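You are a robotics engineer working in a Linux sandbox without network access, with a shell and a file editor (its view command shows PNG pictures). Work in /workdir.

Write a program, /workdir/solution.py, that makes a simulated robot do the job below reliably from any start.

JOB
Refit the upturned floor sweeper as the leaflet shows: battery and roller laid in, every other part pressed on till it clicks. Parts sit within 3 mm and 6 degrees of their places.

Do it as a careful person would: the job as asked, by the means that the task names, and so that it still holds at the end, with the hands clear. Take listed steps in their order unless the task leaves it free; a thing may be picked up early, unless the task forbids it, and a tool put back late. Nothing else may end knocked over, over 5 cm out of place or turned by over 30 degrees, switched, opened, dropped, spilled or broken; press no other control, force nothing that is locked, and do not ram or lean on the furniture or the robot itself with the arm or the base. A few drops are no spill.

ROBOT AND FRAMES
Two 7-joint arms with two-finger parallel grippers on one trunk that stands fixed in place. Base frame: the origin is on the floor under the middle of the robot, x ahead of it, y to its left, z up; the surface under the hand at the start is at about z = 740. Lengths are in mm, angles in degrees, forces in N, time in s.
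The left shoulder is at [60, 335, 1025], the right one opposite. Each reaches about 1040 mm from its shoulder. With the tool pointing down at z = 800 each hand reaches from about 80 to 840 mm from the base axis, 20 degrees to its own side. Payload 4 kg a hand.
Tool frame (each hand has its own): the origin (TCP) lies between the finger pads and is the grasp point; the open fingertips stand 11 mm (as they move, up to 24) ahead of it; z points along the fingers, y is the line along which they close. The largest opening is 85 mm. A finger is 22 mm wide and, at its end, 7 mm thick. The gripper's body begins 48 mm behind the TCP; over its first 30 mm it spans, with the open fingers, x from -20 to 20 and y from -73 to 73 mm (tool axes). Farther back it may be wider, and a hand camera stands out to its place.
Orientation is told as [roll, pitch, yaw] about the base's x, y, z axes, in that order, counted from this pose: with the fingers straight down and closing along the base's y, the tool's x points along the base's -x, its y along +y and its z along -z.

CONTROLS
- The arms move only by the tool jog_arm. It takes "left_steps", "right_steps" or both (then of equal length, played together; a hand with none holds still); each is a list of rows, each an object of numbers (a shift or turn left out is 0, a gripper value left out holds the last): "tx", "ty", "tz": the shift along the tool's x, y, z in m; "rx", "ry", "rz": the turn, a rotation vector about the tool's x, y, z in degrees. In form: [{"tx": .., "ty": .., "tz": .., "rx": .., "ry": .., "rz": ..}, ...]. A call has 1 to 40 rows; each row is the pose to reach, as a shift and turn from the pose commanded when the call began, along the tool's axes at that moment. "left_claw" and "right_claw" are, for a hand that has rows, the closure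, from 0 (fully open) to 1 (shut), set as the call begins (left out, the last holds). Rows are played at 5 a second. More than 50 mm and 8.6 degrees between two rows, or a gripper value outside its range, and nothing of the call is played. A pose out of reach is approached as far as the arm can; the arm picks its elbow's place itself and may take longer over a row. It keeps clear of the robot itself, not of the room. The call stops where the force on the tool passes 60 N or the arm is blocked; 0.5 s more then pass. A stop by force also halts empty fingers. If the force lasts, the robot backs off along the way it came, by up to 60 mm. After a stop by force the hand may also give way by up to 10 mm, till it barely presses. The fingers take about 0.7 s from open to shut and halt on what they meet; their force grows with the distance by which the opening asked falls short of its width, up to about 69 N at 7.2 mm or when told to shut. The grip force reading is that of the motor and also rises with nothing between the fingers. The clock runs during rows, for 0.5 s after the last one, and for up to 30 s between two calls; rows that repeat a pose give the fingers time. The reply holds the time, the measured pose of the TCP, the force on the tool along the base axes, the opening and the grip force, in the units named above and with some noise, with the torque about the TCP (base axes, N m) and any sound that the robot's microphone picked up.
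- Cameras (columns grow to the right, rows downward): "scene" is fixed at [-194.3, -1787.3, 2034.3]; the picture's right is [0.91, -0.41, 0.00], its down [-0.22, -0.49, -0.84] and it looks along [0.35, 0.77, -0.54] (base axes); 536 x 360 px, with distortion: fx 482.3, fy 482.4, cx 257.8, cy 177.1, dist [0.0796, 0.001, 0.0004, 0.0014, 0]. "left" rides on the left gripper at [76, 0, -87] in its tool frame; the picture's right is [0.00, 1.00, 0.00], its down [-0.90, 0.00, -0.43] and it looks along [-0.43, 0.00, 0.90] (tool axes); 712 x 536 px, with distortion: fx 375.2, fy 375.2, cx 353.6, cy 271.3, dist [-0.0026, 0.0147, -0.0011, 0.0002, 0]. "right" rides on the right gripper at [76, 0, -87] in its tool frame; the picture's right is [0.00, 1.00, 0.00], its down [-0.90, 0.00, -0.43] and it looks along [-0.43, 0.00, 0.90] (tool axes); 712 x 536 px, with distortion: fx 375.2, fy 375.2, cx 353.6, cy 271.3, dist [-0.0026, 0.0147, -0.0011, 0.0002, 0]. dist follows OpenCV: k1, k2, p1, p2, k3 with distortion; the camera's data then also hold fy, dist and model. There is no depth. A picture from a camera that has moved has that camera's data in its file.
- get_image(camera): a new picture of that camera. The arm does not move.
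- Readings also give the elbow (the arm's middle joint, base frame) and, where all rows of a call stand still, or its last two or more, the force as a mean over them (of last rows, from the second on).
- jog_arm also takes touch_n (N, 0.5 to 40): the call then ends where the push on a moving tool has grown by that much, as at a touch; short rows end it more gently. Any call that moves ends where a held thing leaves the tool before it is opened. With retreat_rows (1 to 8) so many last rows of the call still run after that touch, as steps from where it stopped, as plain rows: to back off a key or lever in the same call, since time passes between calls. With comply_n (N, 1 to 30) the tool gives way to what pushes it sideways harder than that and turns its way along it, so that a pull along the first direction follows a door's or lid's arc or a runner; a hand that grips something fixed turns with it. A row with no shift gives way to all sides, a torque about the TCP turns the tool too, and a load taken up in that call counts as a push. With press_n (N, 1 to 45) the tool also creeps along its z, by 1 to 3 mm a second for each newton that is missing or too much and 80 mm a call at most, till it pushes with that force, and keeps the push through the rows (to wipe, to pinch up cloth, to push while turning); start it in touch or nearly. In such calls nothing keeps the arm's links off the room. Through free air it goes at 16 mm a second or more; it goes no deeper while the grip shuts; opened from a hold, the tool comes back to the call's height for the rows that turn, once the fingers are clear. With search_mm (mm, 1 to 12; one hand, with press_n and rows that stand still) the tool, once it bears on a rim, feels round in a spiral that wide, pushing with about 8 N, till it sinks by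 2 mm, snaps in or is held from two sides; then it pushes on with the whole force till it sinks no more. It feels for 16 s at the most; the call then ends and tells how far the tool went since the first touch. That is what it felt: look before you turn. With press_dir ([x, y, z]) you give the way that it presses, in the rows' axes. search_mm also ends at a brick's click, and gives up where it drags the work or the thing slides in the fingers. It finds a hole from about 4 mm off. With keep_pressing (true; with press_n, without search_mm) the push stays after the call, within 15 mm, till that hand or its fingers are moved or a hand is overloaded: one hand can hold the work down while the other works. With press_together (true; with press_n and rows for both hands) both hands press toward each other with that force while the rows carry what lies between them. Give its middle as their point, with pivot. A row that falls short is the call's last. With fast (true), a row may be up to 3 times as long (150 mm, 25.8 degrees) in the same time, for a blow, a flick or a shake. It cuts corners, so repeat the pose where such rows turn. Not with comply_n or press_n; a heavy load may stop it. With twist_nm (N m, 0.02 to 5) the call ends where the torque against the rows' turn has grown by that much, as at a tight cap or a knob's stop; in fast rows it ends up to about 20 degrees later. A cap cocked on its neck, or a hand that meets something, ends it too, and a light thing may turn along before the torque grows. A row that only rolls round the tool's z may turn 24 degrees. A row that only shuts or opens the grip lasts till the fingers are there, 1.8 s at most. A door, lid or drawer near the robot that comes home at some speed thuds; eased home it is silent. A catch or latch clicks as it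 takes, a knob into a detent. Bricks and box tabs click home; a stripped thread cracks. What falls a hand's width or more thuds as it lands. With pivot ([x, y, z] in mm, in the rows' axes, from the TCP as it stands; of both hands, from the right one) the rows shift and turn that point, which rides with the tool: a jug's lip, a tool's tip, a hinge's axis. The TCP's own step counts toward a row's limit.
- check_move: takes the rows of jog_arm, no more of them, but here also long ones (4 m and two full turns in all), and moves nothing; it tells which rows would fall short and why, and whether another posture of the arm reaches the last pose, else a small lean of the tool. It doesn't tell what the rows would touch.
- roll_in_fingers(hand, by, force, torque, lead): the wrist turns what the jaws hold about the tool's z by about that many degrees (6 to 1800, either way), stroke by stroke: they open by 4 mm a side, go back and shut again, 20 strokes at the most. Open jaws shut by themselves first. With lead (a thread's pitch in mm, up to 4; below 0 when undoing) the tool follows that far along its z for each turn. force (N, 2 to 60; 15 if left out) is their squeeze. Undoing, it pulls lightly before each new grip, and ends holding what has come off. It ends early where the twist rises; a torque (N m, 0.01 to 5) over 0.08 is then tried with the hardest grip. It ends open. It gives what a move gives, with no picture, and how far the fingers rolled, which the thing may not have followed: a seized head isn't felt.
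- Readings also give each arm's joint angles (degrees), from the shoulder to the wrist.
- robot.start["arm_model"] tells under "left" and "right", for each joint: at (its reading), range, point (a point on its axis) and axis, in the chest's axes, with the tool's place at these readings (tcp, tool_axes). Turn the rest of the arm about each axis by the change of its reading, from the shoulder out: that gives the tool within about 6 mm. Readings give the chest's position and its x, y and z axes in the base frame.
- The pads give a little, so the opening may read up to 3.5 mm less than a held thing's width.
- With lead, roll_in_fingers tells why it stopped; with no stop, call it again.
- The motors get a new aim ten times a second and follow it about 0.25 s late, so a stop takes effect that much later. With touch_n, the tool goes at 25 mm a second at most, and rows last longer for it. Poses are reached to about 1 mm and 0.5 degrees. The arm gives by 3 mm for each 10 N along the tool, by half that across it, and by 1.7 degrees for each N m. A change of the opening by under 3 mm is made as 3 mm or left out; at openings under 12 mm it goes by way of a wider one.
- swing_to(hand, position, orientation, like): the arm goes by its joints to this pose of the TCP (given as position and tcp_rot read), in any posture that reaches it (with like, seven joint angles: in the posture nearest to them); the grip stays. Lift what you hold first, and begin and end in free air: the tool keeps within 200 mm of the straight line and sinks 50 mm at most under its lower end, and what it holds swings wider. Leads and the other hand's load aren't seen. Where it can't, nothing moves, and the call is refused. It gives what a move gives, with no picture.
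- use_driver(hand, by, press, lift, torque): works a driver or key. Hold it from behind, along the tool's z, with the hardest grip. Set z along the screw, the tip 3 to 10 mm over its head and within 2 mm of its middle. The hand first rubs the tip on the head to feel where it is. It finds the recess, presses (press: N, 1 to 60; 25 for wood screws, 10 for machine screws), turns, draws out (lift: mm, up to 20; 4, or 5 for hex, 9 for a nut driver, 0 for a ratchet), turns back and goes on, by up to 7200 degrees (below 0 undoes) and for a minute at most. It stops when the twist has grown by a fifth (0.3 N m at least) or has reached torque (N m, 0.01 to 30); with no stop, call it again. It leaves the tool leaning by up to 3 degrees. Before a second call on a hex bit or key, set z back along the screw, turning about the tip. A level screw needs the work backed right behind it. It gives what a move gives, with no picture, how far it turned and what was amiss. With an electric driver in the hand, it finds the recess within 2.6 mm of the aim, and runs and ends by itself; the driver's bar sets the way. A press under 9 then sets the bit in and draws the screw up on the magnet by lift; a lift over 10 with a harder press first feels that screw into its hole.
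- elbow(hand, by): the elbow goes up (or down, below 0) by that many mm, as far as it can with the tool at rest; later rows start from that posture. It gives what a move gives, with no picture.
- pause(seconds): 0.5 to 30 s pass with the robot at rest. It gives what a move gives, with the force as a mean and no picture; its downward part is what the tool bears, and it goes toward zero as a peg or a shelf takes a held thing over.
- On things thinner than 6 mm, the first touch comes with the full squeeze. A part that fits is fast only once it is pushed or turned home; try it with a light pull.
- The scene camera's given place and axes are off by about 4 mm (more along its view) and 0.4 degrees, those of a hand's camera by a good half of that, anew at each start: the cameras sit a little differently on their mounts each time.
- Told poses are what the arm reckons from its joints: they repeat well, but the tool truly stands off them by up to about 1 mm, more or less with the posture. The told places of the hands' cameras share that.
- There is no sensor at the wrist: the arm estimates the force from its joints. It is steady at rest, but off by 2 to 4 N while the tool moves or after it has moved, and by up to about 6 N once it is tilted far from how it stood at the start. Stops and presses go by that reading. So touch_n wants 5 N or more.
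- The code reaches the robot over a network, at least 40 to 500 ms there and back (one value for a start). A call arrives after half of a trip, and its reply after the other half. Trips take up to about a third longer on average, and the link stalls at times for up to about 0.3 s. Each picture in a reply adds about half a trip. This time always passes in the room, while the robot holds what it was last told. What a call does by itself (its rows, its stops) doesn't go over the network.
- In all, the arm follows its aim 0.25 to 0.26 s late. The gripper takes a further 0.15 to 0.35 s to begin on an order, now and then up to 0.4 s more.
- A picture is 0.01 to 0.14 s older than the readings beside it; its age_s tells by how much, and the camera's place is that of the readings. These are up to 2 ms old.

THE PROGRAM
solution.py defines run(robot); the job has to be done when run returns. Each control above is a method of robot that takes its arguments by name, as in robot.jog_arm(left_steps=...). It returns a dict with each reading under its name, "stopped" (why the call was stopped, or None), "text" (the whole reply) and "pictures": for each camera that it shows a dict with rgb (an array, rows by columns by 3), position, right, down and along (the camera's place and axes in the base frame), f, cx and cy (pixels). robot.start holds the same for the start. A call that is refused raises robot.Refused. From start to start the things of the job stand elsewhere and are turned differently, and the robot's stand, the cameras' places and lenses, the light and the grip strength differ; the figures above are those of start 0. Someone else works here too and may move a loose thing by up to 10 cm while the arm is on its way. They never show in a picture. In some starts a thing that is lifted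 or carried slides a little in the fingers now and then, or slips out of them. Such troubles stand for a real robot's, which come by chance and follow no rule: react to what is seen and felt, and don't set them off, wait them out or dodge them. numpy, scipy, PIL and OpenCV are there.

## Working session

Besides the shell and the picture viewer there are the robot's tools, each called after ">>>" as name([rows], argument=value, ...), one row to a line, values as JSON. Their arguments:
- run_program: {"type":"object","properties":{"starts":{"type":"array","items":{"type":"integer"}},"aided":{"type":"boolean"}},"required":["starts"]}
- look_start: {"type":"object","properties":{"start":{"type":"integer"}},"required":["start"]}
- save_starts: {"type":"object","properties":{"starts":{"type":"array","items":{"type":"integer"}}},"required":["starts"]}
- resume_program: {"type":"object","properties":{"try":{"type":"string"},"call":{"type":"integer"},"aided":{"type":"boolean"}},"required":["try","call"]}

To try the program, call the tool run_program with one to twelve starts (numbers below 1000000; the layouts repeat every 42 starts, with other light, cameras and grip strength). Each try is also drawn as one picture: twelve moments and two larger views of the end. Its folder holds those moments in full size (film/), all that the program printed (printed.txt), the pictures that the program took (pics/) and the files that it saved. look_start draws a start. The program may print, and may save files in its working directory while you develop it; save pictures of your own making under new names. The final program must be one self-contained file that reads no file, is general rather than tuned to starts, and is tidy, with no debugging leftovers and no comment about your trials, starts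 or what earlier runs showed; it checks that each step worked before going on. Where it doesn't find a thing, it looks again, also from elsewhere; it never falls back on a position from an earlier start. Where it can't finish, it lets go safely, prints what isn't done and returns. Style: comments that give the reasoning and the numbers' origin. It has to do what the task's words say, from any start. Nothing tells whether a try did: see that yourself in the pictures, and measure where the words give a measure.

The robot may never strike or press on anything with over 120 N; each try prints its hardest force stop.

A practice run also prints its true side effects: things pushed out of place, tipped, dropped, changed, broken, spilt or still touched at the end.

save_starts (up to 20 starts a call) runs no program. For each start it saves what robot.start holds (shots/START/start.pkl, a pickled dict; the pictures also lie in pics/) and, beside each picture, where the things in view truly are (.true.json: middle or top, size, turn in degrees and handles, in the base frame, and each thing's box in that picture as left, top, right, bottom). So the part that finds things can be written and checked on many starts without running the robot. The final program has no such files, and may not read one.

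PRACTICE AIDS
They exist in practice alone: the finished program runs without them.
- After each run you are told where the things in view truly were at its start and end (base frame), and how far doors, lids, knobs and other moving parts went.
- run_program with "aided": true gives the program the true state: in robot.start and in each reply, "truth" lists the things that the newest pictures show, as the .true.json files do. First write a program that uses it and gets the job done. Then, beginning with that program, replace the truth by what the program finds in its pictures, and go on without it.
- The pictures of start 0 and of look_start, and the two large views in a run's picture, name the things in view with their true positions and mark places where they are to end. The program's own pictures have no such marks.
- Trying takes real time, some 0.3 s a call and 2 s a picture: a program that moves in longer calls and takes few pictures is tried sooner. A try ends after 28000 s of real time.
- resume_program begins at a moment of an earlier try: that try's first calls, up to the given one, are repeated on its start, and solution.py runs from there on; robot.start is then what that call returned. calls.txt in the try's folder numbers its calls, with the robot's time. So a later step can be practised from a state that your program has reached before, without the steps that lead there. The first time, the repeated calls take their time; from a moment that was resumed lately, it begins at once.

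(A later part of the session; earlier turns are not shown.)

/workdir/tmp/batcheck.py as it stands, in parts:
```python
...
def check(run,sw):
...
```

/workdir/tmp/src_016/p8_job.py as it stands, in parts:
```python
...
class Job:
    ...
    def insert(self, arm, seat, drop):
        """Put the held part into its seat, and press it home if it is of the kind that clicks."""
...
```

```bash
cd /workdir && cmp solution.py tmp/final_048.py && echo same && cat > tmp/e49.py <<'EOF'
import sys; sys.path.insert(0,'tmp')
from endcheck import check
check({
380:[(584,-14,-93),(570,-13,802,-93),(644,-17,814,-93),(570,-13,812,87),(590,99,806,87),(688,70,812,-93),(577,-126,806,-94),(677,-109,812,-94),(705,-21,815,0)],
381:[(577,-24,-92),(563,-24,802,-93),(637,-27,814,-92),(563,-24,812,88),(582,89,806,-93),(679,61,812,-92),(572,-137,806,-93),(656,-108,812,28),(698,-29,815,0)],
382:[(507,-1,-94),(493,1,802,-94),(566,-5,814,-94),(493,0,812,86),(514,112,806,-94),(611,83,812,-94),(499,-113,806,86),(599,-97,812,-94),(627,-9,815,0)],
383:[(618,10,-90),(604,10,802,-90),(678,10,814,90),(604,10,812,90),(619,123,806,90),(717,100,812,-90),(618,-103,806,-90),(717,-80,812,-90),(739,10,815,0)],
384:[(500,25,176),(500,39,802,177),(496,-35,814,176),(501,39,812,-4),(613,18,806,-4),(584,-79,812,176),(387,32,806,177),(414,-53,812,-64),(492,-96,815,0)],
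385:[(615,-33,-91),(601,-33,802,-91),(675,-35,814,-91),(601,-33,812,-91),(617,80,806,-91),(716,55,812,-92),(613,-146,806,-91),(712,-125,812,-92),(736,-36,815,0)],
386:[(610,110,-93),(596,111,802,-93),(670,107,814,-93),(596,111,812,87),(603,-2,806,87),(713,194,812,-94),(616,223,806,86),(703,15,812,-94),(730,103,815,0)],
387:[(651,10,-87),(637,9,802,-87),(711,12,814,-87),(637,9,812,93),(646,123,806,93),(746,104,812,-88),(656,-103,806,-87),(754,-76,812,-88),(772,15,815,0)],
388:[(536,56,-89),(521,56,802,-89),(596,57,814,-89),(522,56,812,91),(533,169,806,91),(632,148,812,-89),(538,-57,806,-89),(636,-32,812,-89),(657,59,815,0)],
389:[(608,-54,-91),(594,-53,802,-91),(668,-55,814,-91),(594,-53,812,89),(610,59,806,89),(709,34,812,-92),(606,-167,806,89),(705,-146,812,-91),(729,-56,815,0)],
390:[(522,13,-94),(508,14,802,-94),(582,9,814,-94),(508,14,812,86),(530,126,806,86),(627,96,812,-94),(514,-100,806,-94),(614,-84,812,-94),(643,5,815,0)],
391:[(536,-15,-90),(521,-15,802,-90),(596,-15,814,-90),(522,-15,812,90),(535,98,806,90),(634,75,812,-90),(536,-128,806,90),(634,-105,812,-91),(657,-14,815,0)]})
EOF
python tmp/e49.py; cat runs/04[89]_*/printed.txt | sort | uniq -c; grep -l slipped runs/04[89]_*/printed.txt | wc -l; grep -L Planning runs/04[89]_*/printed.txt | wc -l
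OMP_NUM_THREADS=1 python tmp/batcheck.py 049 380,584,-14,-93 381,572,-23,-92 382,513,3,-92 383,614,9,-90 384,499,25,177 385,610,-34,-91 386,607,109,-94 387,641,8,-87 388,535,56,-89 389,604,-53,-90 390,522,13,-94 391,535,-15,-90
```

```text
same
380 worst aside 1.4 mm, height 0 mm, yaw 1 deg
381 worst aside 2.4 mm, height 0 mm, yaw 1 deg
382 worst aside 1.2 mm, height 0 mm, yaw 0 deg
383 worst aside 1.0 mm, height 0 mm, yaw 0 deg
384 worst aside 1.5 mm, height 0 mm, yaw 1 deg
385 worst aside 1.0 mm, height 0 mm, yaw 1 deg
386 worst aside 1.4 mm, height 0 mm, yaw 1 deg
387 worst aside 1.6 mm, height 0 mm, yaw 1 deg
388 worst aside 1.0 mm, height 0 mm, yaw 0 deg
389 worst aside 1.0 mm, height 0 mm, yaw 1 deg
390 worst aside 0.5 mm, height 0 mm, yaw 0 deg
391 worst aside 1.0 mm, height 0 mm, yaw 1 deg
      2 Planning again: the ball castor does not sit in the fingers as thought.
      1 Planning again: the ball castor lies otherwise than planned.
      1 Planning again: the battery is not where it was.
      3 Planning again: the drive unit is not where it was.
      2 Planning again: the drive unit lies otherwise than planned.
      6 Planning again: the drive unit slipped out of the fingers.
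      1 Planning again: the fingers did not close on the battery as planned.
      1 Planning again: the roller guard slipped out of the fingers.
      1 Planning again: the roller is not where it was.
4
11
049_start380 057_left.png support 0.76 aside, up, tilt, yaw [ 2.4 -5.3  3.   1.1]
049_start381 075_left.png support 0.77 aside, up, tilt, yaw [ 1.4 -2.9  0.4  0.2]
049_start382 055_left.png support 0.85 aside, up, tilt, yaw [ 0.5 -1.   0.9  0.2]
049_start383 055_left.png support 0.79 aside, up, tilt, yaw [ 0.5 -1.5  1.   0.8]
049_start384 055_left.png support 0.76 aside, up, tilt, yaw [ 1.9 -5.1  2.9  0.9]
049_start385 054_left.png support 0.83 aside, up, tilt, yaw [ 0.3 -0.8  0.9  0.1]
049_start386 057_left.png support 0.82 aside, up, tilt, yaw [ 0.6 -1.2  0.9  0.2]
049_start387 057_left.png support 0.82 aside, up, tilt, yaw [ 0.3 -0.5  1.6  0. ]
049_start388 057_left.png support 0.78 aside, up, tilt, yaw [ 0.4 -1.3  1.1  0.6]
049_start389 060_left.png support 0.86 aside, up, tilt, yaw [ 0.4 -1.6  0.9  0.4]
049_start390 055_left.png support 0.82 aside, up, tilt, yaw [ 0.4 -1.3  0.9  0.3]
049_start391 055_left.png support 0.83 aside, up, tilt, yaw [ 0.2 -1.2  0.9  0.5]
```

View /workdir/tmp/a.png

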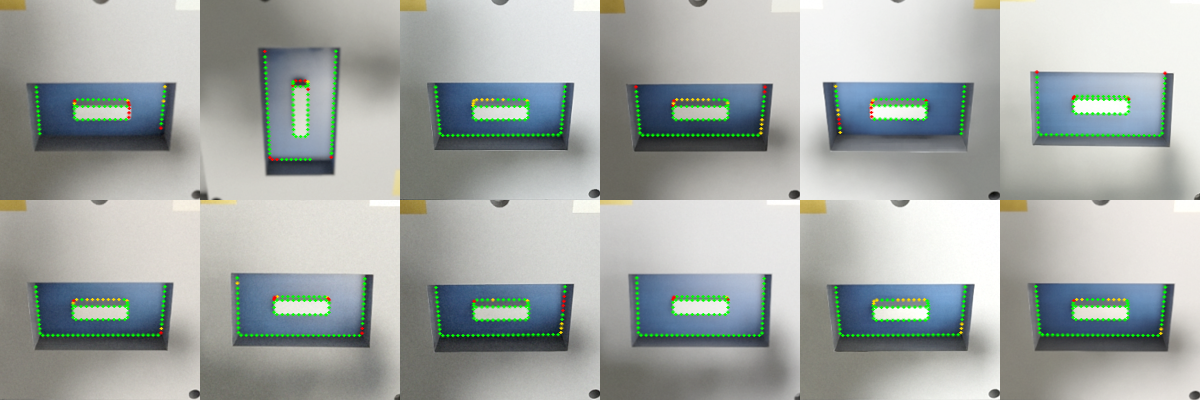

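View /workdir/runs/049_start391/film.png

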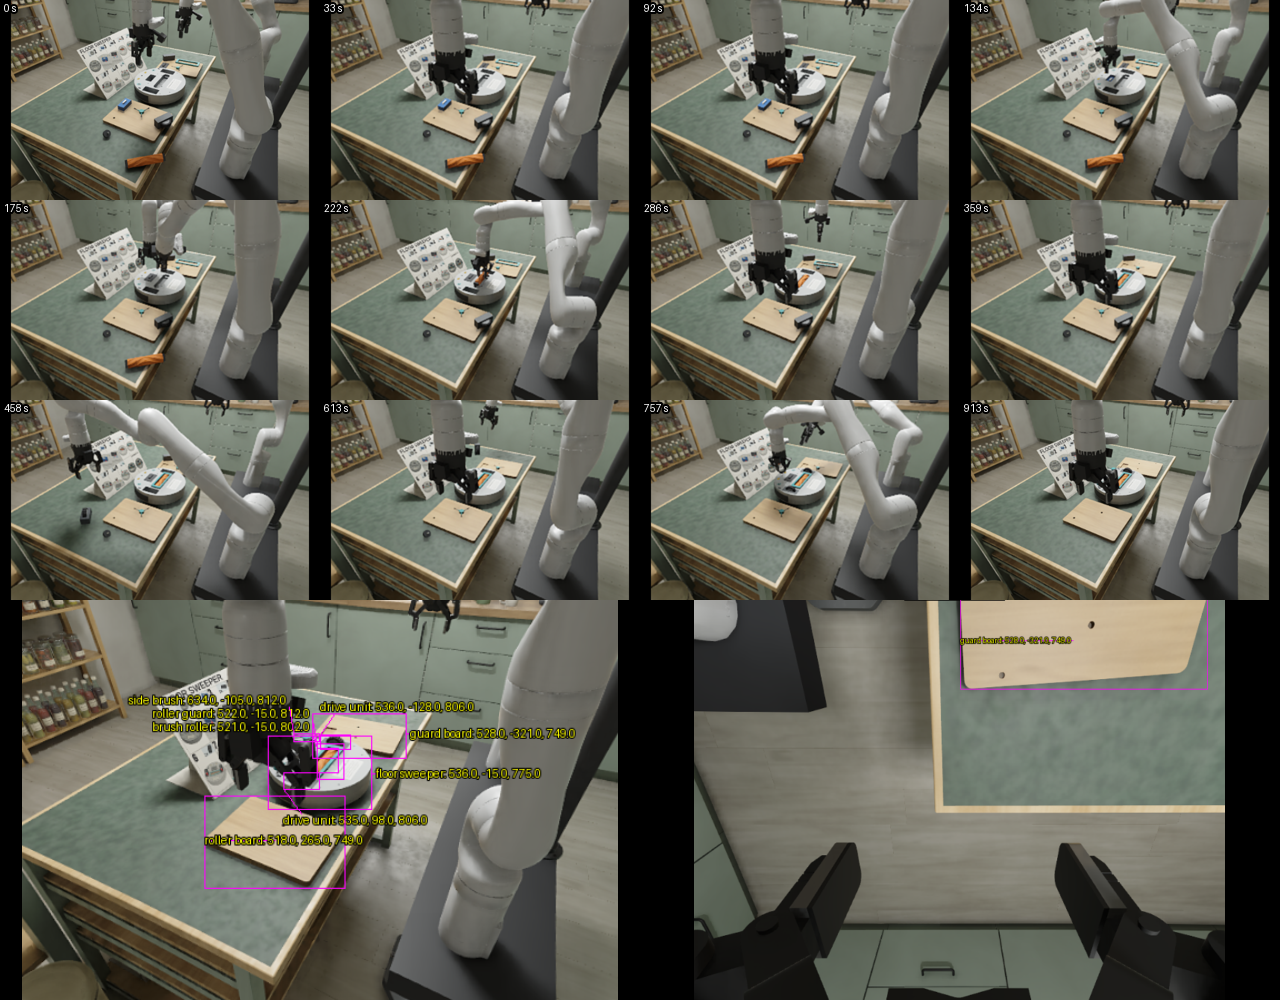

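```bash
cd /workdir && cmp solution.py tmp/final_048.py && echo identical && wc -l solution.py && python3 -m py_compile solution.py && echo compiles && grep -n -i -E "truth|open\(|pickle|imwrite|DEV|start [0-9]" solution.py | head; ls runs | tail -30; ls tmp | head -100
```

```text
identical
2075 solution.py
compiles
1336:        # The fingertips start 17 mm behind the part. Low down and in line with its middle, they neither tip
047_start317
047_start318
047_start319
047_start327
047_start329
047_start330
048_start368
048_start369
048_start370
048_start371
048_start372
048_start373
048_start374
048_start375
048_start376
048_start377
048_start378
048_start379
049_start380
049_start381
049_start382
049_start383
049_start384
049_start385
049_start386
049_start387
049_start388
049_start389
049_start390
049_start391
T37.pkl
a.png
astdiff.py
b.png
batcheck.py
body.py
c189.py
c211.py
c217.py
c238.py
c37.py
c37b.py
c80.py
c80b.py
cases.py
castor_mc.py
castor_stats.py
castor_t.py
cback.py
col.pkl
e.py
e1.py
e2.py
e49.py
endcheck.py
err1.pkl
final_031.py
final_041.py
final_042.py
final_048.py
heldnew.py
heldstats.py
heldwide.py
hn0.txt
hn1.txt
m0.png
m1.png
m2.png
m3.png
mc1.pkl
mc2.pkl
mcdraw.py
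mcfix.py
mcsum.py
o0
o0.txt
o1
o1.txt
o2.txt
r1.txt
r2.txt
ref.pkl
sc_033_start168.pkl
sc_033_start173.pkl
sc_033_start174.pkl
sc_035_start189.pkl
sc_036_start211.pkl
sc_038_start217.pkl
sc_040_start238.pkl
sc_045_start74.pkl
sc_045_start80.pkl
sc_37.pkl
sc_a.pkl
sc_b.pkl
src_016
src_019
src_023
src_025
src_029
src_031
src_032
src_033
src_034
src_039
src_041
src_042
src_047
state_019_start46.pkl
state_019_start56.pkl
state_026_start102.pkl
tidy.py
x.py
```

>>> run_program(starts=[392,393,394,395,396,397,398,399,400,401,402,403], aided=false)

```text
start 392: the program ran to its end; ended at 795 s after 304 calls; force stops 0; side effects: none; picture: runs/050_start392/film.png
truly, at the start (base frame, mm): floor sweeper middle [593.0, 102.0, 775.0], turned -88.0 degrees; battery pack middle [675.0, 386.0, 776.0], turned -87.0 degrees; brush roller middle [508.0, 594.0, 757.0], turned -171.0 degrees; battery cover middle [682.0, -130.0, 761.0], turned -90.0 degrees; roller guard middle [543.0, -280.0, 757.0], turned 152.0 degrees; drive unit middle [451.0, 324.0, 779.0], turned -129.0 degrees; side brush middle [583.0, 382.0, 759.0], turned -87.0 degrees; drive unit middle [464.0, -131.0, 779.0], turned -25.0 degrees; side brush middle [591.0, -130.0, 759.0], turned -90.0 degrees; ball castor middle [668.0, 483.0, 763.0], turned -87.0 degrees; guard board middle [580.0, -170.0, 749.0], turned -90.0 degrees; roller board middle [570.0, 417.0, 749.0], turned -87.0 degrees
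truly, at the end (base frame, mm): floor sweeper middle [595.0, 102.0, 775.0], turned -88.0 degrees; brush roller middle [581.0, 102.0, 802.0], turned -89.0 degrees; battery cover middle [655.0, 104.0, 814.0], turned -88.0 degrees; roller guard middle [581.0, 101.0, 812.0], turned -88.0 degrees; drive unit middle [592.0, 215.0, 806.0], turned 92.0 degrees; side brush middle [691.0, 195.0, 812.0], turned -88.0 degrees; drive unit middle [598.0, -11.0, 806.0], turned -89.0 degrees; side brush middle [696.0, 15.0, 812.0], turned -88.0 degrees; ball castor middle [716.0, 105.0, 815.0], turned -110.0 degrees; roller board middle [570.0, 417.0, 749.0], turned -87.0 degrees

start 393: the program ran to its end; ended at 872 s after 335 calls; force stops 0; side effects: none; picture: runs/050_start393/film.png
truly, at the start (base frame, mm): floor sweeper middle [508.0, 10.0, 775.0], turned -90.0 degrees; battery pack middle [633.0, 275.0, 776.0], turned -90.0 degrees; brush roller middle [466.0, 417.0, 773.0], turned 113.0 degrees; battery cover middle [625.0, -229.0, 761.0], turned -88.0 degrees; roller guard middle [550.0, -378.0, 758.0], turned 160.0 degrees; drive unit middle [423.0, 291.0, 779.0], turned -95.0 degrees; side brush middle [541.0, 275.0, 759.0], turned -90.0 degrees; drive unit middle [419.0, -242.0, 779.0], turned 80.0 degrees; side brush middle [534.0, -233.0, 759.0], turned -88.0 degrees; ball castor middle [714.0, 415.0, 757.0], turned -77.0 degrees; roller board middle [530.0, 310.0, 749.0], turned -90.0 degrees; guard board middle [525.0, -273.0, 749.0], turned -88.0 degrees
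truly, at the end (base frame, mm): floor sweeper middle [509.0, 11.0, 775.0], turned -90.0 degrees; brush roller middle [495.0, 10.0, 802.0], turned -90.0 degrees; battery cover middle [569.0, 11.0, 814.0], turned -90.0 degrees; roller guard middle [495.0, 11.0, 812.0], turned -90.0 degrees; drive unit middle [508.0, 124.0, 806.0], turned -90.0 degrees; side brush middle [607.0, 101.0, 812.0], turned -90.0 degrees; drive unit middle [509.0, -102.0, 806.0], turned -90.0 degrees; side brush middle [607.0, -80.0, 812.0], turned -92.0 degrees; ball castor middle [630.0, 11.0, 815.0], turned -57.0 degrees; roller board middle [530.0, 310.0, 749.0], turned -90.0 degrees; guard board middle [525.0, -273.0, 749.0], turned -88.0 degrees
Planning again: the ball castor does not sit in the fingers as thought.

start 394: the program ran to its end; ended at 734 s after 317 calls; force stops 0; side effects: none; picture: runs/050_start394/film.png
truly, at the start (base frame, mm): floor sweeper middle [563.0, 20.0, 775.0], turned -87.0 degrees; battery pack middle [630.0, 264.0, 776.0], turned -97.0 degrees; brush roller middle [562.0, 422.0, 772.0], turned 58.0 degrees; battery cover middle [649.0, -243.0, 761.0], turned -92.0 degrees; roller guard middle [504.0, -340.0, 759.0], turned -2.0 degrees; drive unit middle [395.0, 284.0, 779.0], turned -145.0 degrees; side brush middle [538.0, 276.0, 759.0], turned -97.0 degrees; drive unit middle [443.0, -236.0, 788.0], turned -2.0 degrees; side brush middle [558.0, -240.0, 759.0], turned -92.0 degrees; ball castor middle [639.0, 361.0, 763.0], turned -97.0 degrees; roller board middle [532.0, 312.0, 749.0], turned -97.0 degrees; guard board middle [546.0, -279.0, 749.0], turned -92.0 degrees
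truly, at the end (base frame, mm): floor sweeper middle [566.0, 20.0, 775.0], turned -88.0 degrees; brush roller middle [552.0, 19.0, 802.0], turned -88.0 degrees; battery cover middle [626.0, 21.0, 814.0], turned -88.0 degrees; roller guard middle [552.0, 19.0, 812.0], turned 92.0 degrees; drive unit middle [563.0, 132.0, 806.0], turned 92.0 degrees; side brush middle [662.0, 113.0, 812.0], turned -89.0 degrees; drive unit middle [570.0, -93.0, 806.0], turned -88.0 degrees; side brush middle [668.0, -67.0, 812.0], turned -89.0 degrees; ball castor middle [687.0, 23.0, 815.0], turned -125.0 degrees; roller board middle [532.0, 312.0, 749.0], turned -97.0 degrees; guard board middle [546.0, -280.0, 749.0], turned -92.0 degrees
Planning again: the roller guard slipped out of the fingers.

start 395: the program ran to its end; ended at 702 s after 312 calls; force stops 0; side effects: none; picture: runs/050_start395/film.png
truly, at the start (base frame, mm): floor sweeper middle [573.0, -80.0, 775.0], turned -92.0 degrees; battery pack middle [674.0, 161.0, 776.0], turned -97.0 degrees; brush roller middle [539.0, 276.0, 775.0], turned -7.0 degrees; battery cover middle [707.0, -326.0, 761.0], turned -91.0 degrees; roller guard middle [563.0, -426.0, 759.0], turned -1.0 degrees; drive unit middle [445.0, 198.0, 779.0], turned 139.0 degrees; side brush middle [582.0, 172.0, 759.0], turned -97.0 degrees; drive unit middle [473.0, -333.0, 779.0], turned -154.0 degrees; side brush middle [616.0, -324.0, 759.0], turned -91.0 degrees; ball castor middle [687.0, 311.0, 755.0], turned 95.0 degrees; roller board middle [576.0, 208.0, 749.0], turned -97.0 degrees; guard board middle [604.0, -364.0, 749.0], turned -91.0 degrees; sweeper leaflet middle [850.0, -14.0, 873.0], turned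 -92.0 degrees
truly, at the end (base frame, mm): floor sweeper middle [575.0, -80.0, 775.0], turned -92.0 degrees; brush roller middle [561.0, -80.0, 802.0], turned -92.0 degrees; battery cover middle [635.0, -82.0, 814.0], turned -92.0 degrees; roller guard middle [561.0, -80.0, 812.0], turned 88.0 degrees; drive unit middle [579.0, 33.0, 806.0], turned 88.0 degrees; side brush middle [660.0, -2.0, 812.0], turned 148.0 degrees; drive unit middle [571.0, -193.0, 806.0], turned -92.0 degrees; side brush middle [670.0, -174.0, 812.0], turned -93.0 degrees; ball castor middle [696.0, -85.0, 815.0], turned 9.0 degrees; guard board middle [604.0, -364.0, 749.0], turned -91.0 degrees
Planning again: the drive unit slipped out of the fingers.

start 396: the program ran to its end; ended at 829 s after 336 calls; force stops 0; side effects: none; picture: runs/050_start396/film.png
truly, at the start (base frame, mm): floor sweeper middle [615.0, -85.0, 775.0], turned -90.0 degrees; battery pack middle [683.0, 175.0, 776.0], turned -90.0 degrees; brush roller middle [481.0, 270.0, 775.0], turned -116.0 degrees; battery cover middle [692.0, -335.0, 761.0], turned -88.0 degrees; roller guard middle [553.0, -442.0, 759.0], turned 2.0 degrees; drive unit middle [462.0, 121.0, 779.0], turned -90.0 degrees; side brush middle [591.0, 175.0, 759.0], turned -90.0 degrees; drive unit middle [462.0, -331.0, 779.0], turned -138.0 degrees; side brush middle [601.0, -338.0, 759.0], turned -88.0 degrees; ball castor middle [797.0, 268.0, 757.0], turned 119.0 degrees; roller board middle [580.0, 210.0, 749.0], turned -90.0 degrees; guard board middle [591.0, -378.0, 749.0], turned -88.0 degrees; sweeper leaflet middle [889.0, -52.0, 873.0], turned -90.0 degrees
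truly, at the end (base frame, mm): floor sweeper middle [623.0, -86.0, 775.0], turned -92.0 degrees; brush roller middle [609.0, -86.0, 802.0], turned -92.0 degrees; battery cover middle [683.0, -88.0, 814.0], turned -92.0 degrees; roller guard middle [609.0, -86.0, 812.0], turned 88.0 degrees; drive unit middle [626.0, 27.0, 806.0], turned 88.0 degrees; side brush middle [724.0, 1.0, 812.0], turned -93.0 degrees; drive unit middle [619.0, -199.0, 806.0], turned -92.0 degrees; side brush middle [719.0, -179.0, 812.0], turned -92.0 degrees; ball castor middle [743.0, -90.0, 815.0], turned 73.0 degrees; guard board middle [591.0, -378.0, 749.0], turned -88.0 degrees
Planning again: the ball castor is not where it was.

start 397: the program ran to its end; ended at 732 s after 301 calls; force stops 0; side effects: none; picture: runs/050_start397/film.png
truly, at the start (base frame, mm): floor sweeper middle [540.0, -40.0, 775.0], turned -95.0 degrees; battery pack middle [623.0, 208.0, 776.0], turned -89.0 degrees; brush roller middle [519.0, 330.0, 775.0], turned -137.0 degrees; battery cover middle [629.0, -284.0, 761.0], turned -87.0 degrees; roller guard middle [416.0, -416.0, 759.0], turned -74.0 degrees; drive unit middle [408.0, 210.0, 779.0], turned -88.0 degrees; side brush middle [531.0, 207.0, 759.0], turned -89.0 degrees; drive unit middle [633.0, -410.0, 779.0], turned -40.0 degrees; side brush middle [538.0, -289.0, 759.0], turned -87.0 degrees; ball castor middle [619.0, 305.0, 763.0], turned -89.0 degrees; roller board middle [520.0, 242.0, 749.0], turned -89.0 degrees; guard board middle [529.0, -330.0, 749.0], turned -87.0 degrees; sweeper leaflet middle [845.0, 41.0, 873.0], turned -96.0 degrees
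truly, at the end (base frame, mm): floor sweeper middle [542.0, -40.0, 775.0], turned -95.0 degrees; brush roller middle [528.0, -39.0, 802.0], turned -95.0 degrees; battery cover middle [601.0, -45.0, 814.0], turned -95.0 degrees; roller guard middle [528.0, -38.0, 812.0], turned 85.0 degrees; drive unit middle [551.0, 73.0, 806.0], turned 85.0 degrees; side brush middle [648.0, 41.0, 812.0], turned -95.0 degrees; drive unit middle [532.0, -152.0, 806.0], turned -95.0 degrees; side brush middle [632.0, -137.0, 812.0], turned -93.0 degrees; ball castor middle [662.0, -50.0, 815.0], turned -107.0 degrees; guard board middle [529.0, -330.0, 749.0], turned -87.0 degrees; roller board middle [520.0, 242.0, 749.0], turned -90.0 degrees
Planning again: the battery slipped out of the fingers.

start 398: the program ran to its end; ended at 658 s after 284 calls; force stops 0; side effects: none; picture: runs/050_start398/film.png
truly, at the start (base frame, mm): floor sweeper middle [542.0, 13.0, 775.0], turned -89.0 degrees; battery pack middle [623.0, 276.0, 776.0], turned -92.0 degrees; brush roller middle [450.0, 518.0, 757.0], turned 178.0 degrees; battery cover middle [736.0, -240.0, 749.0], turned 173.0 degrees; roller guard middle [502.0, -331.0, 759.0], turned -2.0 degrees; drive unit middle [391.0, 314.0, 779.0], turned -149.0 degrees; side brush middle [531.0, 279.0, 759.0], turned -92.0 degrees; drive unit middle [441.0, -226.0, 788.0], turned -2.0 degrees; side brush middle [556.0, -231.0, 759.0], turned -92.0 degrees; ball castor middle [683.0, 366.0, 755.0], turned 21.0 degrees; guard board middle [544.0, -270.0, 749.0], turned -92.0 degrees; roller board middle [522.0, 314.0, 749.0], turned -92.0 degrees
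truly, at the end (base frame, mm): floor sweeper middle [543.0, 13.0, 775.0], turned -89.0 degrees; brush roller middle [530.0, 13.0, 802.0], turned -89.0 degrees; battery cover middle [603.0, 13.0, 814.0], turned -90.0 degrees; roller guard middle [529.0, 13.0, 812.0], turned 91.0 degrees; drive unit middle [542.0, 126.0, 806.0], turned -89.0 degrees; side brush middle [641.0, 104.0, 812.0], turned -90.0 degrees; drive unit middle [544.0, -100.0, 806.0], turned -89.0 degrees; side brush middle [643.0, -76.0, 812.0], turned -89.0 degrees; ball castor middle [664.0, 14.0, 815.0], turned -52.0 degrees; roller board middle [522.0, 314.0, 749.0], turned -92.0 degrees; guard board middle [544.0, -270.0, 749.0], turned -92.0 degrees
truly, parts that move: pizza box right front ear turns from 90 (shut) to 0 (open) degrees: -0 at the start, -0 to -0 on the way, -0 at the end

start 399: the program ran to its end; ended at 755 s after 321 calls; force stops 0; side effects: none; picture: runs/050_start399/film.png
truly, at the start (base frame, mm): floor sweeper middle [585.0, -39.0, 775.0], turned -84.0 degrees; battery pack middle [677.0, 216.0, 776.0], turned -88.0 degrees; brush roller middle [525.0, 307.0, 775.0], turned 2.0 degrees; battery cover middle [744.0, -278.0, 749.0], turned 90.0 degrees; roller guard middle [536.0, -391.0, 759.0], turned 2.0 degrees; drive unit middle [438.0, 191.0, 779.0], turned -118.0 degrees; side brush middle [585.0, 212.0, 759.0], turned -88.0 degrees; drive unit middle [438.0, -304.0, 779.0], turned 122.0 degrees; side brush middle [582.0, -287.0, 759.0], turned -88.0 degrees; ball castor middle [744.0, 413.0, 757.0], turned -7.0 degrees; guard board middle [573.0, -327.0, 749.0], turned -88.0 degrees; roller board middle [572.0, 247.0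, 749.0], turned -88.0 degrees
truly, at the end (base frame, mm): floor sweeper middle [589.0, -40.0, 775.0], turned -85.0 degrees; brush roller middle [575.0, -40.0, 802.0], turned -85.0 degrees; battery cover middle [649.0, -34.0, 814.0], turned 95.0 degrees; roller guard middle [575.0, -41.0, 812.0], turned 95.0 degrees; drive unit middle [578.0, 73.0, 806.0], turned -85.0 degrees; side brush middle [679.0, 59.0, 812.0], turned -85.0 degrees; drive unit middle [599.0, -152.0, 806.0], turned 95.0 degrees; side brush middle [696.0, -120.0, 812.0], turned -85.0 degrees; ball castor middle [709.0, -29.0, 815.0], turned -71.0 degrees; guard board middle [573.0, -327.0, 749.0], turned -88.0 degrees; roller board middle [572.0, 247.0, 749.0], turned -88.0 degrees
Planning again: the ball castor slipped out of the fingers.

start 400: the program ran to its end; ended at 745 s after 310 calls; force stops 0; side effects: none; picture: runs/050_start400/film.png
truly, at the start (base frame, mm): floor sweeper middle [543.0, 110.0, 775.0], turned -90.0 degrees; battery pack middle [625.0, 389.0, 776.0], turned -85.0 degrees; brush roller middle [523.0, 465.0, 775.0], turned 1.0 degrees; battery cover middle [654.0, -133.0, 761.0], turned -90.0 degrees; roller guard middle [512.0, -235.0, 759.0], turned 0.0 degrees; drive unit middle [390.0, 321.0, 779.0], turned -131.0 degrees; side brush middle [533.0, 381.0, 759.0], turned -85.0 degrees; drive unit middle [415.0, -153.0, 779.0], turned 171.0 degrees; side brush middle [563.0, -133.0, 759.0], turned -90.0 degrees; ball castor middle [687.0, 514.0, 759.0], turned -118.0 degrees; roller board middle [520.0, 415.0, 749.0], turned -85.0 degrees; guard board middle [552.0, -173.0, 749.0], turned -90.0 degrees; sweeper leaflet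 middle [841.0, 215.0, 873.0], turned -97.0 degrees
truly, at the end (base frame, mm): floor sweeper middle [544.0, 111.0, 775.0], turned -90.0 degrees; brush roller middle [529.0, 110.0, 802.0], turned -90.0 degrees; battery cover middle [604.0, 110.0, 814.0], turned -90.0 degrees; roller guard middle [530.0, 111.0, 812.0], turned 90.0 degrees; drive unit middle [544.0, 224.0, 806.0], turned -90.0 degrees; side brush middle [643.0, 200.0, 812.0], turned -91.0 degrees; drive unit middle [543.0, -2.0, 806.0], turned -90.0 degrees; side brush middle [642.0, 20.0, 812.0], turned -90.0 degrees; ball castor middle [665.0, 110.0, 815.0], turned -133.0 degrees; roller board middle [519.0, 415.0, 749.0], turned -85.0 degrees
Planning again: the drive unit slipped out of the fingers.

start 401: the program ran to its end; ended at 662 s after 294 calls; force stops 0; side effects: none; picture: runs/050_start401/film.png
truly, at the start (base frame, mm): floor sweeper middle [509.0, 80.0, 775.0], turned -91.0 degrees; battery pack middle [617.0, 316.0, 776.0], turned -90.0 degrees; brush roller middle [532.0, 440.0, 775.0], turned -43.0 degrees; battery cover middle [628.0, -174.0, 761.0], turned -87.0 degrees; roller guard middle [541.0, -326.0, 757.0], turned -18.0 degrees; drive unit middle [401.0, 303.0, 779.0], turned -21.0 degrees; side brush middle [525.0, 316.0, 759.0], turned -90.0 degrees; drive unit middle [421.0, -184.0, 788.0], turned 3.0 degrees; side brush middle [537.0, -178.0, 759.0], turned -87.0 degrees; ball castor middle [672.0, 526.0, 757.0], turned 110.0 degrees; roller board middle [514.0, 351.0, 749.0], turned -90.0 degrees; guard board middle [528.0, -219.0, 749.0], turned -87.0 degrees; sweeper leaflet middle [809.0, 8.0, 873.0], turned -92.0 degrees
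truly, at the end (base frame, mm): floor sweeper middle [509.0, 80.0, 775.0], turned -91.0 degrees; brush roller middle [495.0, 79.0, 802.0], turned -91.0 degrees; battery cover middle [569.0, 79.0, 814.0], turned -91.0 degrees; roller guard middle [495.0, 80.0, 812.0], turned 89.0 degrees; drive unit middle [510.0, 193.0, 806.0], turned -91.0 degrees; side brush middle [609.0, 169.0, 812.0], turned -90.0 degrees; drive unit middle [507.0, -33.0, 806.0], turned -91.0 degrees; side brush middle [606.0, -11.0, 812.0], turned -91.0 degrees; ball castor middle [630.0, 78.0, 815.0], turned -139.0 degrees; roller board middle [514.0, 351.0, 749.0], turned -90.0 degrees; guard board middle [528.0, -219.0, 749.0], turned -87.0 degrees
truly, parts that move: pizza box right front ear turns from 90 (shut) to 0 (open) degrees: -0 at the start, -0 to -0 on the way, -0 at the end

start 402: the program ran to its end; ended at 706 s after 300 calls; force stops 0; side effects: none; picture: runs/050_start402/film.png
truly, at the start (base frame, mm): floor sweeper middle [579.0, 15.0, 775.0], turned -91.0 degrees; battery pack middle [665.0, 272.0, 776.0], turned -87.0 degrees; brush roller middle [512.0, 361.0, 775.0], turned 3.0 degrees; battery cover middle [687.0, -215.0, 761.0], turned -89.0 degrees; roller guard middle [546.0, -318.0, 759.0], turned 1.0 degrees; drive unit middle [423.0, 265.0, 779.0], turned 163.0 degrees; side brush middle [573.0, 267.0, 759.0], turned -87.0 degrees; drive unit middle [480.0, -217.0, 788.0], turned 1.0 degrees; side brush middle [595.0, -216.0, 759.0], turned -89.0 degrees; ball castor middle [667.0, 480.0, 757.0], turned 137.0 degrees; guard board middle [585.0, -256.0, 749.0], turned -89.0 degrees; roller board middle [560.0, 301.0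, 749.0], turned -87.0 degrees
truly, at the end (base frame, mm): floor sweeper middle [580.0, 16.0, 775.0], turned -91.0 degrees; brush roller middle [565.0, 16.0, 802.0], turned -91.0 degrees; battery cover middle [640.0, 15.0, 814.0], turned -91.0 degrees; roller guard middle [566.0, 16.0, 812.0], turned 89.0 degrees; drive unit middle [581.0, 129.0, 806.0], turned 89.0 degrees; side brush middle [680.0, 104.0, 812.0], turned -91.0 degrees; drive unit middle [578.0, -97.0, 806.0], turned -91.0 degrees; side brush middle [677.0, -76.0, 812.0], turned -91.0 degrees; ball castor middle [701.0, 14.0, 815.0], turned -176.0 degrees; roller board middle [560.0, 301.0, 749.0], turned -87.0 degrees; guard board middle [585.0, -256.0, 749.0], turned -89.0 degrees
truly, parts that move: pizza box right front ear turns from 90 (shut) to 0 (open) degrees: -0 at the start, -0 to -0 on the way, -0 at the end
Planning again: the ball castor lies otherwise than planned.

start 403: the program ran to its end; ended at 813 s after 336 calls; force stops 0; side effects: none; picture: runs/050_start403/film.png
truly, at the start (base frame, mm): floor sweeper middle [535.0, -30.0, 775.0], turned -90.0 degrees; battery pack middle [633.0, 225.0, 776.0], turned -90.0 degrees; brush roller middle [476.0, 375.0, 772.0], turned -90.0 degrees; battery cover middle [627.0, -272.0, 761.0], turned -89.0 degrees; roller guard middle [486.0, -376.0, 759.0], turned 1.0 degrees; drive unit middle [397.0, 177.0, 779.0], turned -148.0 degrees; side brush middle [541.0, 225.0, 759.0], turned -90.0 degrees; drive unit middle [432.0, -293.0, 779.0], turned 104.0 degrees; side brush middle [535.0, -273.0, 759.0], turned -89.0 degrees; ball castor middle [597.0, 433.0, 757.0], turned 127.0 degrees; roller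 board middle [530.0, 260.0, 749.0], turned -90.0 degrees; guard board middle [525.0, -313.0, 749.0], turned -89.0 degrees; sweeper leaflet middle [842.0, 18.0, 873.0], turned -81.0 degrees
truly, at the end (base frame, mm): floor sweeper middle [539.0, -30.0, 775.0], turned -91.0 degrees; brush roller middle [525.0, -31.0, 802.0], turned -91.0 degrees; battery cover middle [599.0, -31.0, 814.0], turned -90.0 degrees; roller guard middle [525.0, -30.0, 812.0], turned 89.0 degrees; drive unit middle [540.0, 83.0, 806.0], turned -91.0 degrees; side brush middle [638.0, 58.0, 812.0], turned -91.0 degrees; drive unit middle [538.0, -143.0, 806.0], turned 89.0 degrees; side brush middle [636.0, -121.0, 812.0], turned -90.0 degrees; ball castor middle [660.0, -32.0, 815.0], turned -147.0 degrees; guard board middle [525.0, -313.0, 749.0], turned -89.0 degrees; roller board middle [530.0, 260.0, 749.0], turned -90.0 degrees
Planning again: the battery slipped out of the fingers.
Planning again: the drive unit is not where it was.
```

```bash
cd /workdir && cat tmp/endcheck.py && echo ------- && cat tmp/batcheck.py && echo ------- && cat tmp/e49.py | head -60
```

```text
import numpy as np,sys
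# sweeper(x,y,yaw); then roller, cover, guard, drive, brush, drive, brush, castor as (x,y,z,yaw), copied from the replies
def check(D):
    seats={'roller':([(0,-14)],802,360),'cover':([(0,60)],814,180),'guard':([(0,-14)],812,180),'drive':([(113,0),(-113,0)],806,180),'brush':([(90,99),(-90,99)],812,120),'castor':([(0,121)],815,None)}
    for s,(sw,*parts) in D.items():
        a=np.radians(sw[2]); R=np.array([[np.cos(a),-np.sin(a)],[np.sin(a),np.cos(a)]]); worst=[0,0,0]
        for name,p in zip('roller cover guard drive brush drive brush castor'.split(),parts):
            xy,z,sym=seats[name]; loc=R.T@(np.array(p[:2])-sw[:2]); dy=0 if sym is None else (p[3]-sw[2]+sym/2)%sym-sym/2
            if name=='brush':  # its told middle lies 9 mm off the hub, along an arm
                b=np.radians(p[3]-sw[2]); loc=loc-9.5*np.array([-np.sin(b),np.cos(b)]); xy=[(90,89),(-90,89)]
            worst=np.maximum(worst,[min(np.linalg.norm(loc-q) for q in xy),abs(p[2]-z),abs(dy)])
        print(s,'worst aside %.1f mm, height %.0f mm, yaw %.0f deg'%tuple(worst))
if __name__=='__main__': check({
368:[(693,-24,-89),(679,-24,802,-89),(753,-24,814,-89),(679,-25,812,91),(692,89,806,91),(791,67,812,-89),(695,-137,806,90),(793,-113,812,-90),(814,-23,815,0)],
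369:[(585,29,-88),(571,28,802,-88),(645,31,814,-88),(571,28,812,92),(581,142,806,92),(681,122,812,-89),(589,-84,806,-88),(687,-58,812,-89),(706,33,815,0)],
370:[(525,12,-89),(511,12,802,-89),(585,13,814,-89),(511,12,812,91),(524,125,806,91),(623,104,812,-90),(527,-101,806,-89),(626,-76,812,-89),(646,14,815,0)],
371:[(512,60,-88),(498,60,802,-88),(572,62,814,-89),(498,60,812,92),(509,173,806,92),(608,153,812,-88),(515,-53,806,-88),(613,-27,812,-89),(633,64,815,0)],
372:[(618,-48,-93),(604,-48,802,-93),(678,-52,814,-93),(604,-47,812,87),(625,65,806,-93),(722,36,812,-92),(612,-161,806,-93),(712,-144,812,-94),(739,-55,815,0)],
373:[(544,-32,-89),(531,-33,802,-89),(604,-30,814,-88),(530,-32,812,92),(541,81,806,92),(641,61,812,-88),(547,-145,806,-89),(645,-119,812,-89),(665,-29,815,0)],
374:[(595,29,-94),(580,30,802,-95),(655,24,814,-94),(581,30,812,86),(604,142,806,86),(700,111,812,-95),(586,-84,806,-95),(686,-68,812,-95),(715,20,815,0)],
375:[(535,56,-87),(520,56,802,-87),(595,59,814,-87),(521,55,812,93),(529,169,806,93),(628,150,812,-90),(541,-57,806,93),(638,-28,812,-86),(656,62,815,0)],
376:[(532,-39,-95),(518,-37,802,-95),(592,-44,814,-95),(518,-38,812,85),(541,74,806,-94),(638,43,812,-95),(523,-152,806,-95),(623,-137,812,-94),(653,-49,815,0)],
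377:[(614,-42,-94),(600,-40,802,-94),(674,-46,814,-94),(600,-41,812,86),(621,71,806,87),(718,42,812,-94),(607,-154,806,-94),(707,-138,812,-93),(735,-49,815,0)],
378:[(658,-70,-85),(645,-71,802,-85),(718,-65,814,95),(644,-71,812,95),(649,43,806,-85),(749,28,812,-86),(668,-183,806,95),(764,-151,812,-86),(779,-60,815,0)],
379:[(518,21,101),(531,24,802,101),(459,10,814,-79),(531,24,812,101),(497,132,806,-80),(421,85,812,-140),(539,-90,806,-79),(451,-74,812,-20),(399,-1,815,0)]})
-------
"""For each try: the last close picture of the battery lying free in its well, and its pose against the sweeper."""
exec(open('/workdir/dev/tools.py').read())
import os
def check(run,sw):
    S=shift(sw[0],sw[1],810)@turn(Z,sw[2]); seat=PARTS[0].seats[0]; best=None
    files=[f for f in sorted(glob.glob(f'/workdir/runs/{run}/pics/*.png')) if 'scene' not in f][14:60]
    for f in files:
        p=json.load(open(f[:-4]+'.json')); p={k:(np.array(v) if isinstance(v,list) else v) for k,v in p.items()}; p['rgb']=cv2.imread(f)[...,::-1]
        cam=Camera.__new__(Camera); cam.bias=np.eye(4); cam.error=np.eye(4); cam.white=np.ones(3,np.float32)
        cam.mount=pose((76,0,-87),np.array([[0,1,0],[-.9,0,-.43],[-.43,0,.9]]).T/[1,.9974,.9974])
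        v=View(p,cam,85); pt=apply(S@seat,26*Z)
        if not v.sees(pt[None])[0] or np.linalg.norm(v.frame[:3,3]-pt)>260: continue
        T=fit(SWEEPER,S,[v],stiffness(10,10,1.5,.5,.5,5),reaches=WIDE)
        if edge_support(SWEEPER,T,[v])[0]<.55: continue
        B=fit(BATTERY,T@seat,[v],stiffness(5,5,2,3,3,5),reaches=WIDE,blockers=[(SWEEPER,T)]); s,l=edge_support(BATTERY,B,[v],[(SWEEPER,T)])
        px=sample(v.rgb,v.pixels(apply(T@seat,np.array([[25,0,26],[-25,0,26.]]))))
        blue=(px[:,2]>1.15*px[:,0]).all()   # the battery's top shows, so the cover isn't on yet
        if blue and s>.5 and (best is None or s>best[0]): best=(s,s,T,B,v,os.path.basename(f))
    _,s,T,B,v,name=best
    print(run,name,'support %.2f'%s,'aside, up, tilt, yaw',PARTS[0].error(B,T@seat).round(1))
    return overlay(BATTERY,B,v,[(SWEEPER,T)],size=200,pad=1.3)
args=sys.argv[2:]
grid([check(f'{sys.argv[1]}_start{a.split(",")[0]}',list(map(float,a.split(',')[1:]))) for a in args],6)
-------
import sys; sys.path.insert(0,'tmp')
from endcheck import check
check({
380:[(584,-14,-93),(570,-13,802,-93),(644,-17,814,-93),(570,-13,812,87),(590,99,806,87),(688,70,812,-93),(577,-126,806,-94),(677,-109,812,-94),(705,-21,815,0)],
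381:[(577,-24,-92),(563,-24,802,-93),(637,-27,814,-92),(563,-24,812,88),(582,89,806,-93),(679,61,812,-92),(572,-137,806,-93),(656,-108,812,28),(698,-29,815,0)],
382:[(507,-1,-94),(493,1,802,-94),(566,-5,814,-94),(493,0,812,86),(514,112,806,-94),(611,83,812,-94),(499,-113,806,86),(599,-97,812,-94),(627,-9,815,0)],
383:[(618,10,-90),(604,10,802,-90),(678,10,814,90),(604,10,812,90),(619,123,806,90),(717,100,812,-90),(618,-103,806,-90),(717,-80,812,-90),(739,10,815,0)],
384:[(500,25,176),(500,39,802,177),(496,-35,814,176),(501,39,812,-4),(613,18,806,-4),(584,-79,812,176),(387,32,806,177),(414,-53,812,-64),(492,-96,815,0)],
385:[(615,-33,-91),(601,-33,802,-91),(675,-35,814,-91),(601,-33,812,-91),(617,80,806,-91),(716,55,812,-92),(613,-146,806,-91),(712,-125,812,-92),(736,-36,815,0)],
386:[(610,110,-93),(596,111,802,-93),(670,107,814,-93),(596,111,812,87),(603,-2,806,87),(713,194,812,-94),(616,223,806,86),(703,15,812,-94),(730,103,815,0)],
387:[(651,10,-87),(637,9,802,-87),(711,12,814,-87),(637,9,812,93),(646,123,806,93),(746,104,812,-88),(656,-103,806,-87),(754,-76,812,-88),(772,15,815,0)],
388:[(536,56,-89),(521,56,802,-89),(596,57,814,-89),(522,56,812,91),(533,169,806,91),(632,148,812,-89),(538,-57,806,-89),(636,-32,812,-89),(657,59,815,0)],
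389:[(608,-54,-91),(594,-53,802,-91),(668,-55,814,-91),(594,-53,812,89),(610,59,806,89),(709,34,812,-92),(606,-167,806,89),(705,-146,812,-91),(729,-56,815,0)],
390:[(522,13,-94),(508,14,802,-94),(582,9,814,-94),(508,14,812,86),(530,126,806,86),(627,96,812,-94),(514,-100,806,-94),(614,-84,812,-94),(643,5,815,0)],
391:[(536,-15,-90),(521,-15,802,-90),(596,-15,814,-90),(522,-15,812,90),(535,98,806,90),(634,75,812,-90),(536,-128,806,90),(634,-105,812,-91),(657,-14,815,0)]})
```

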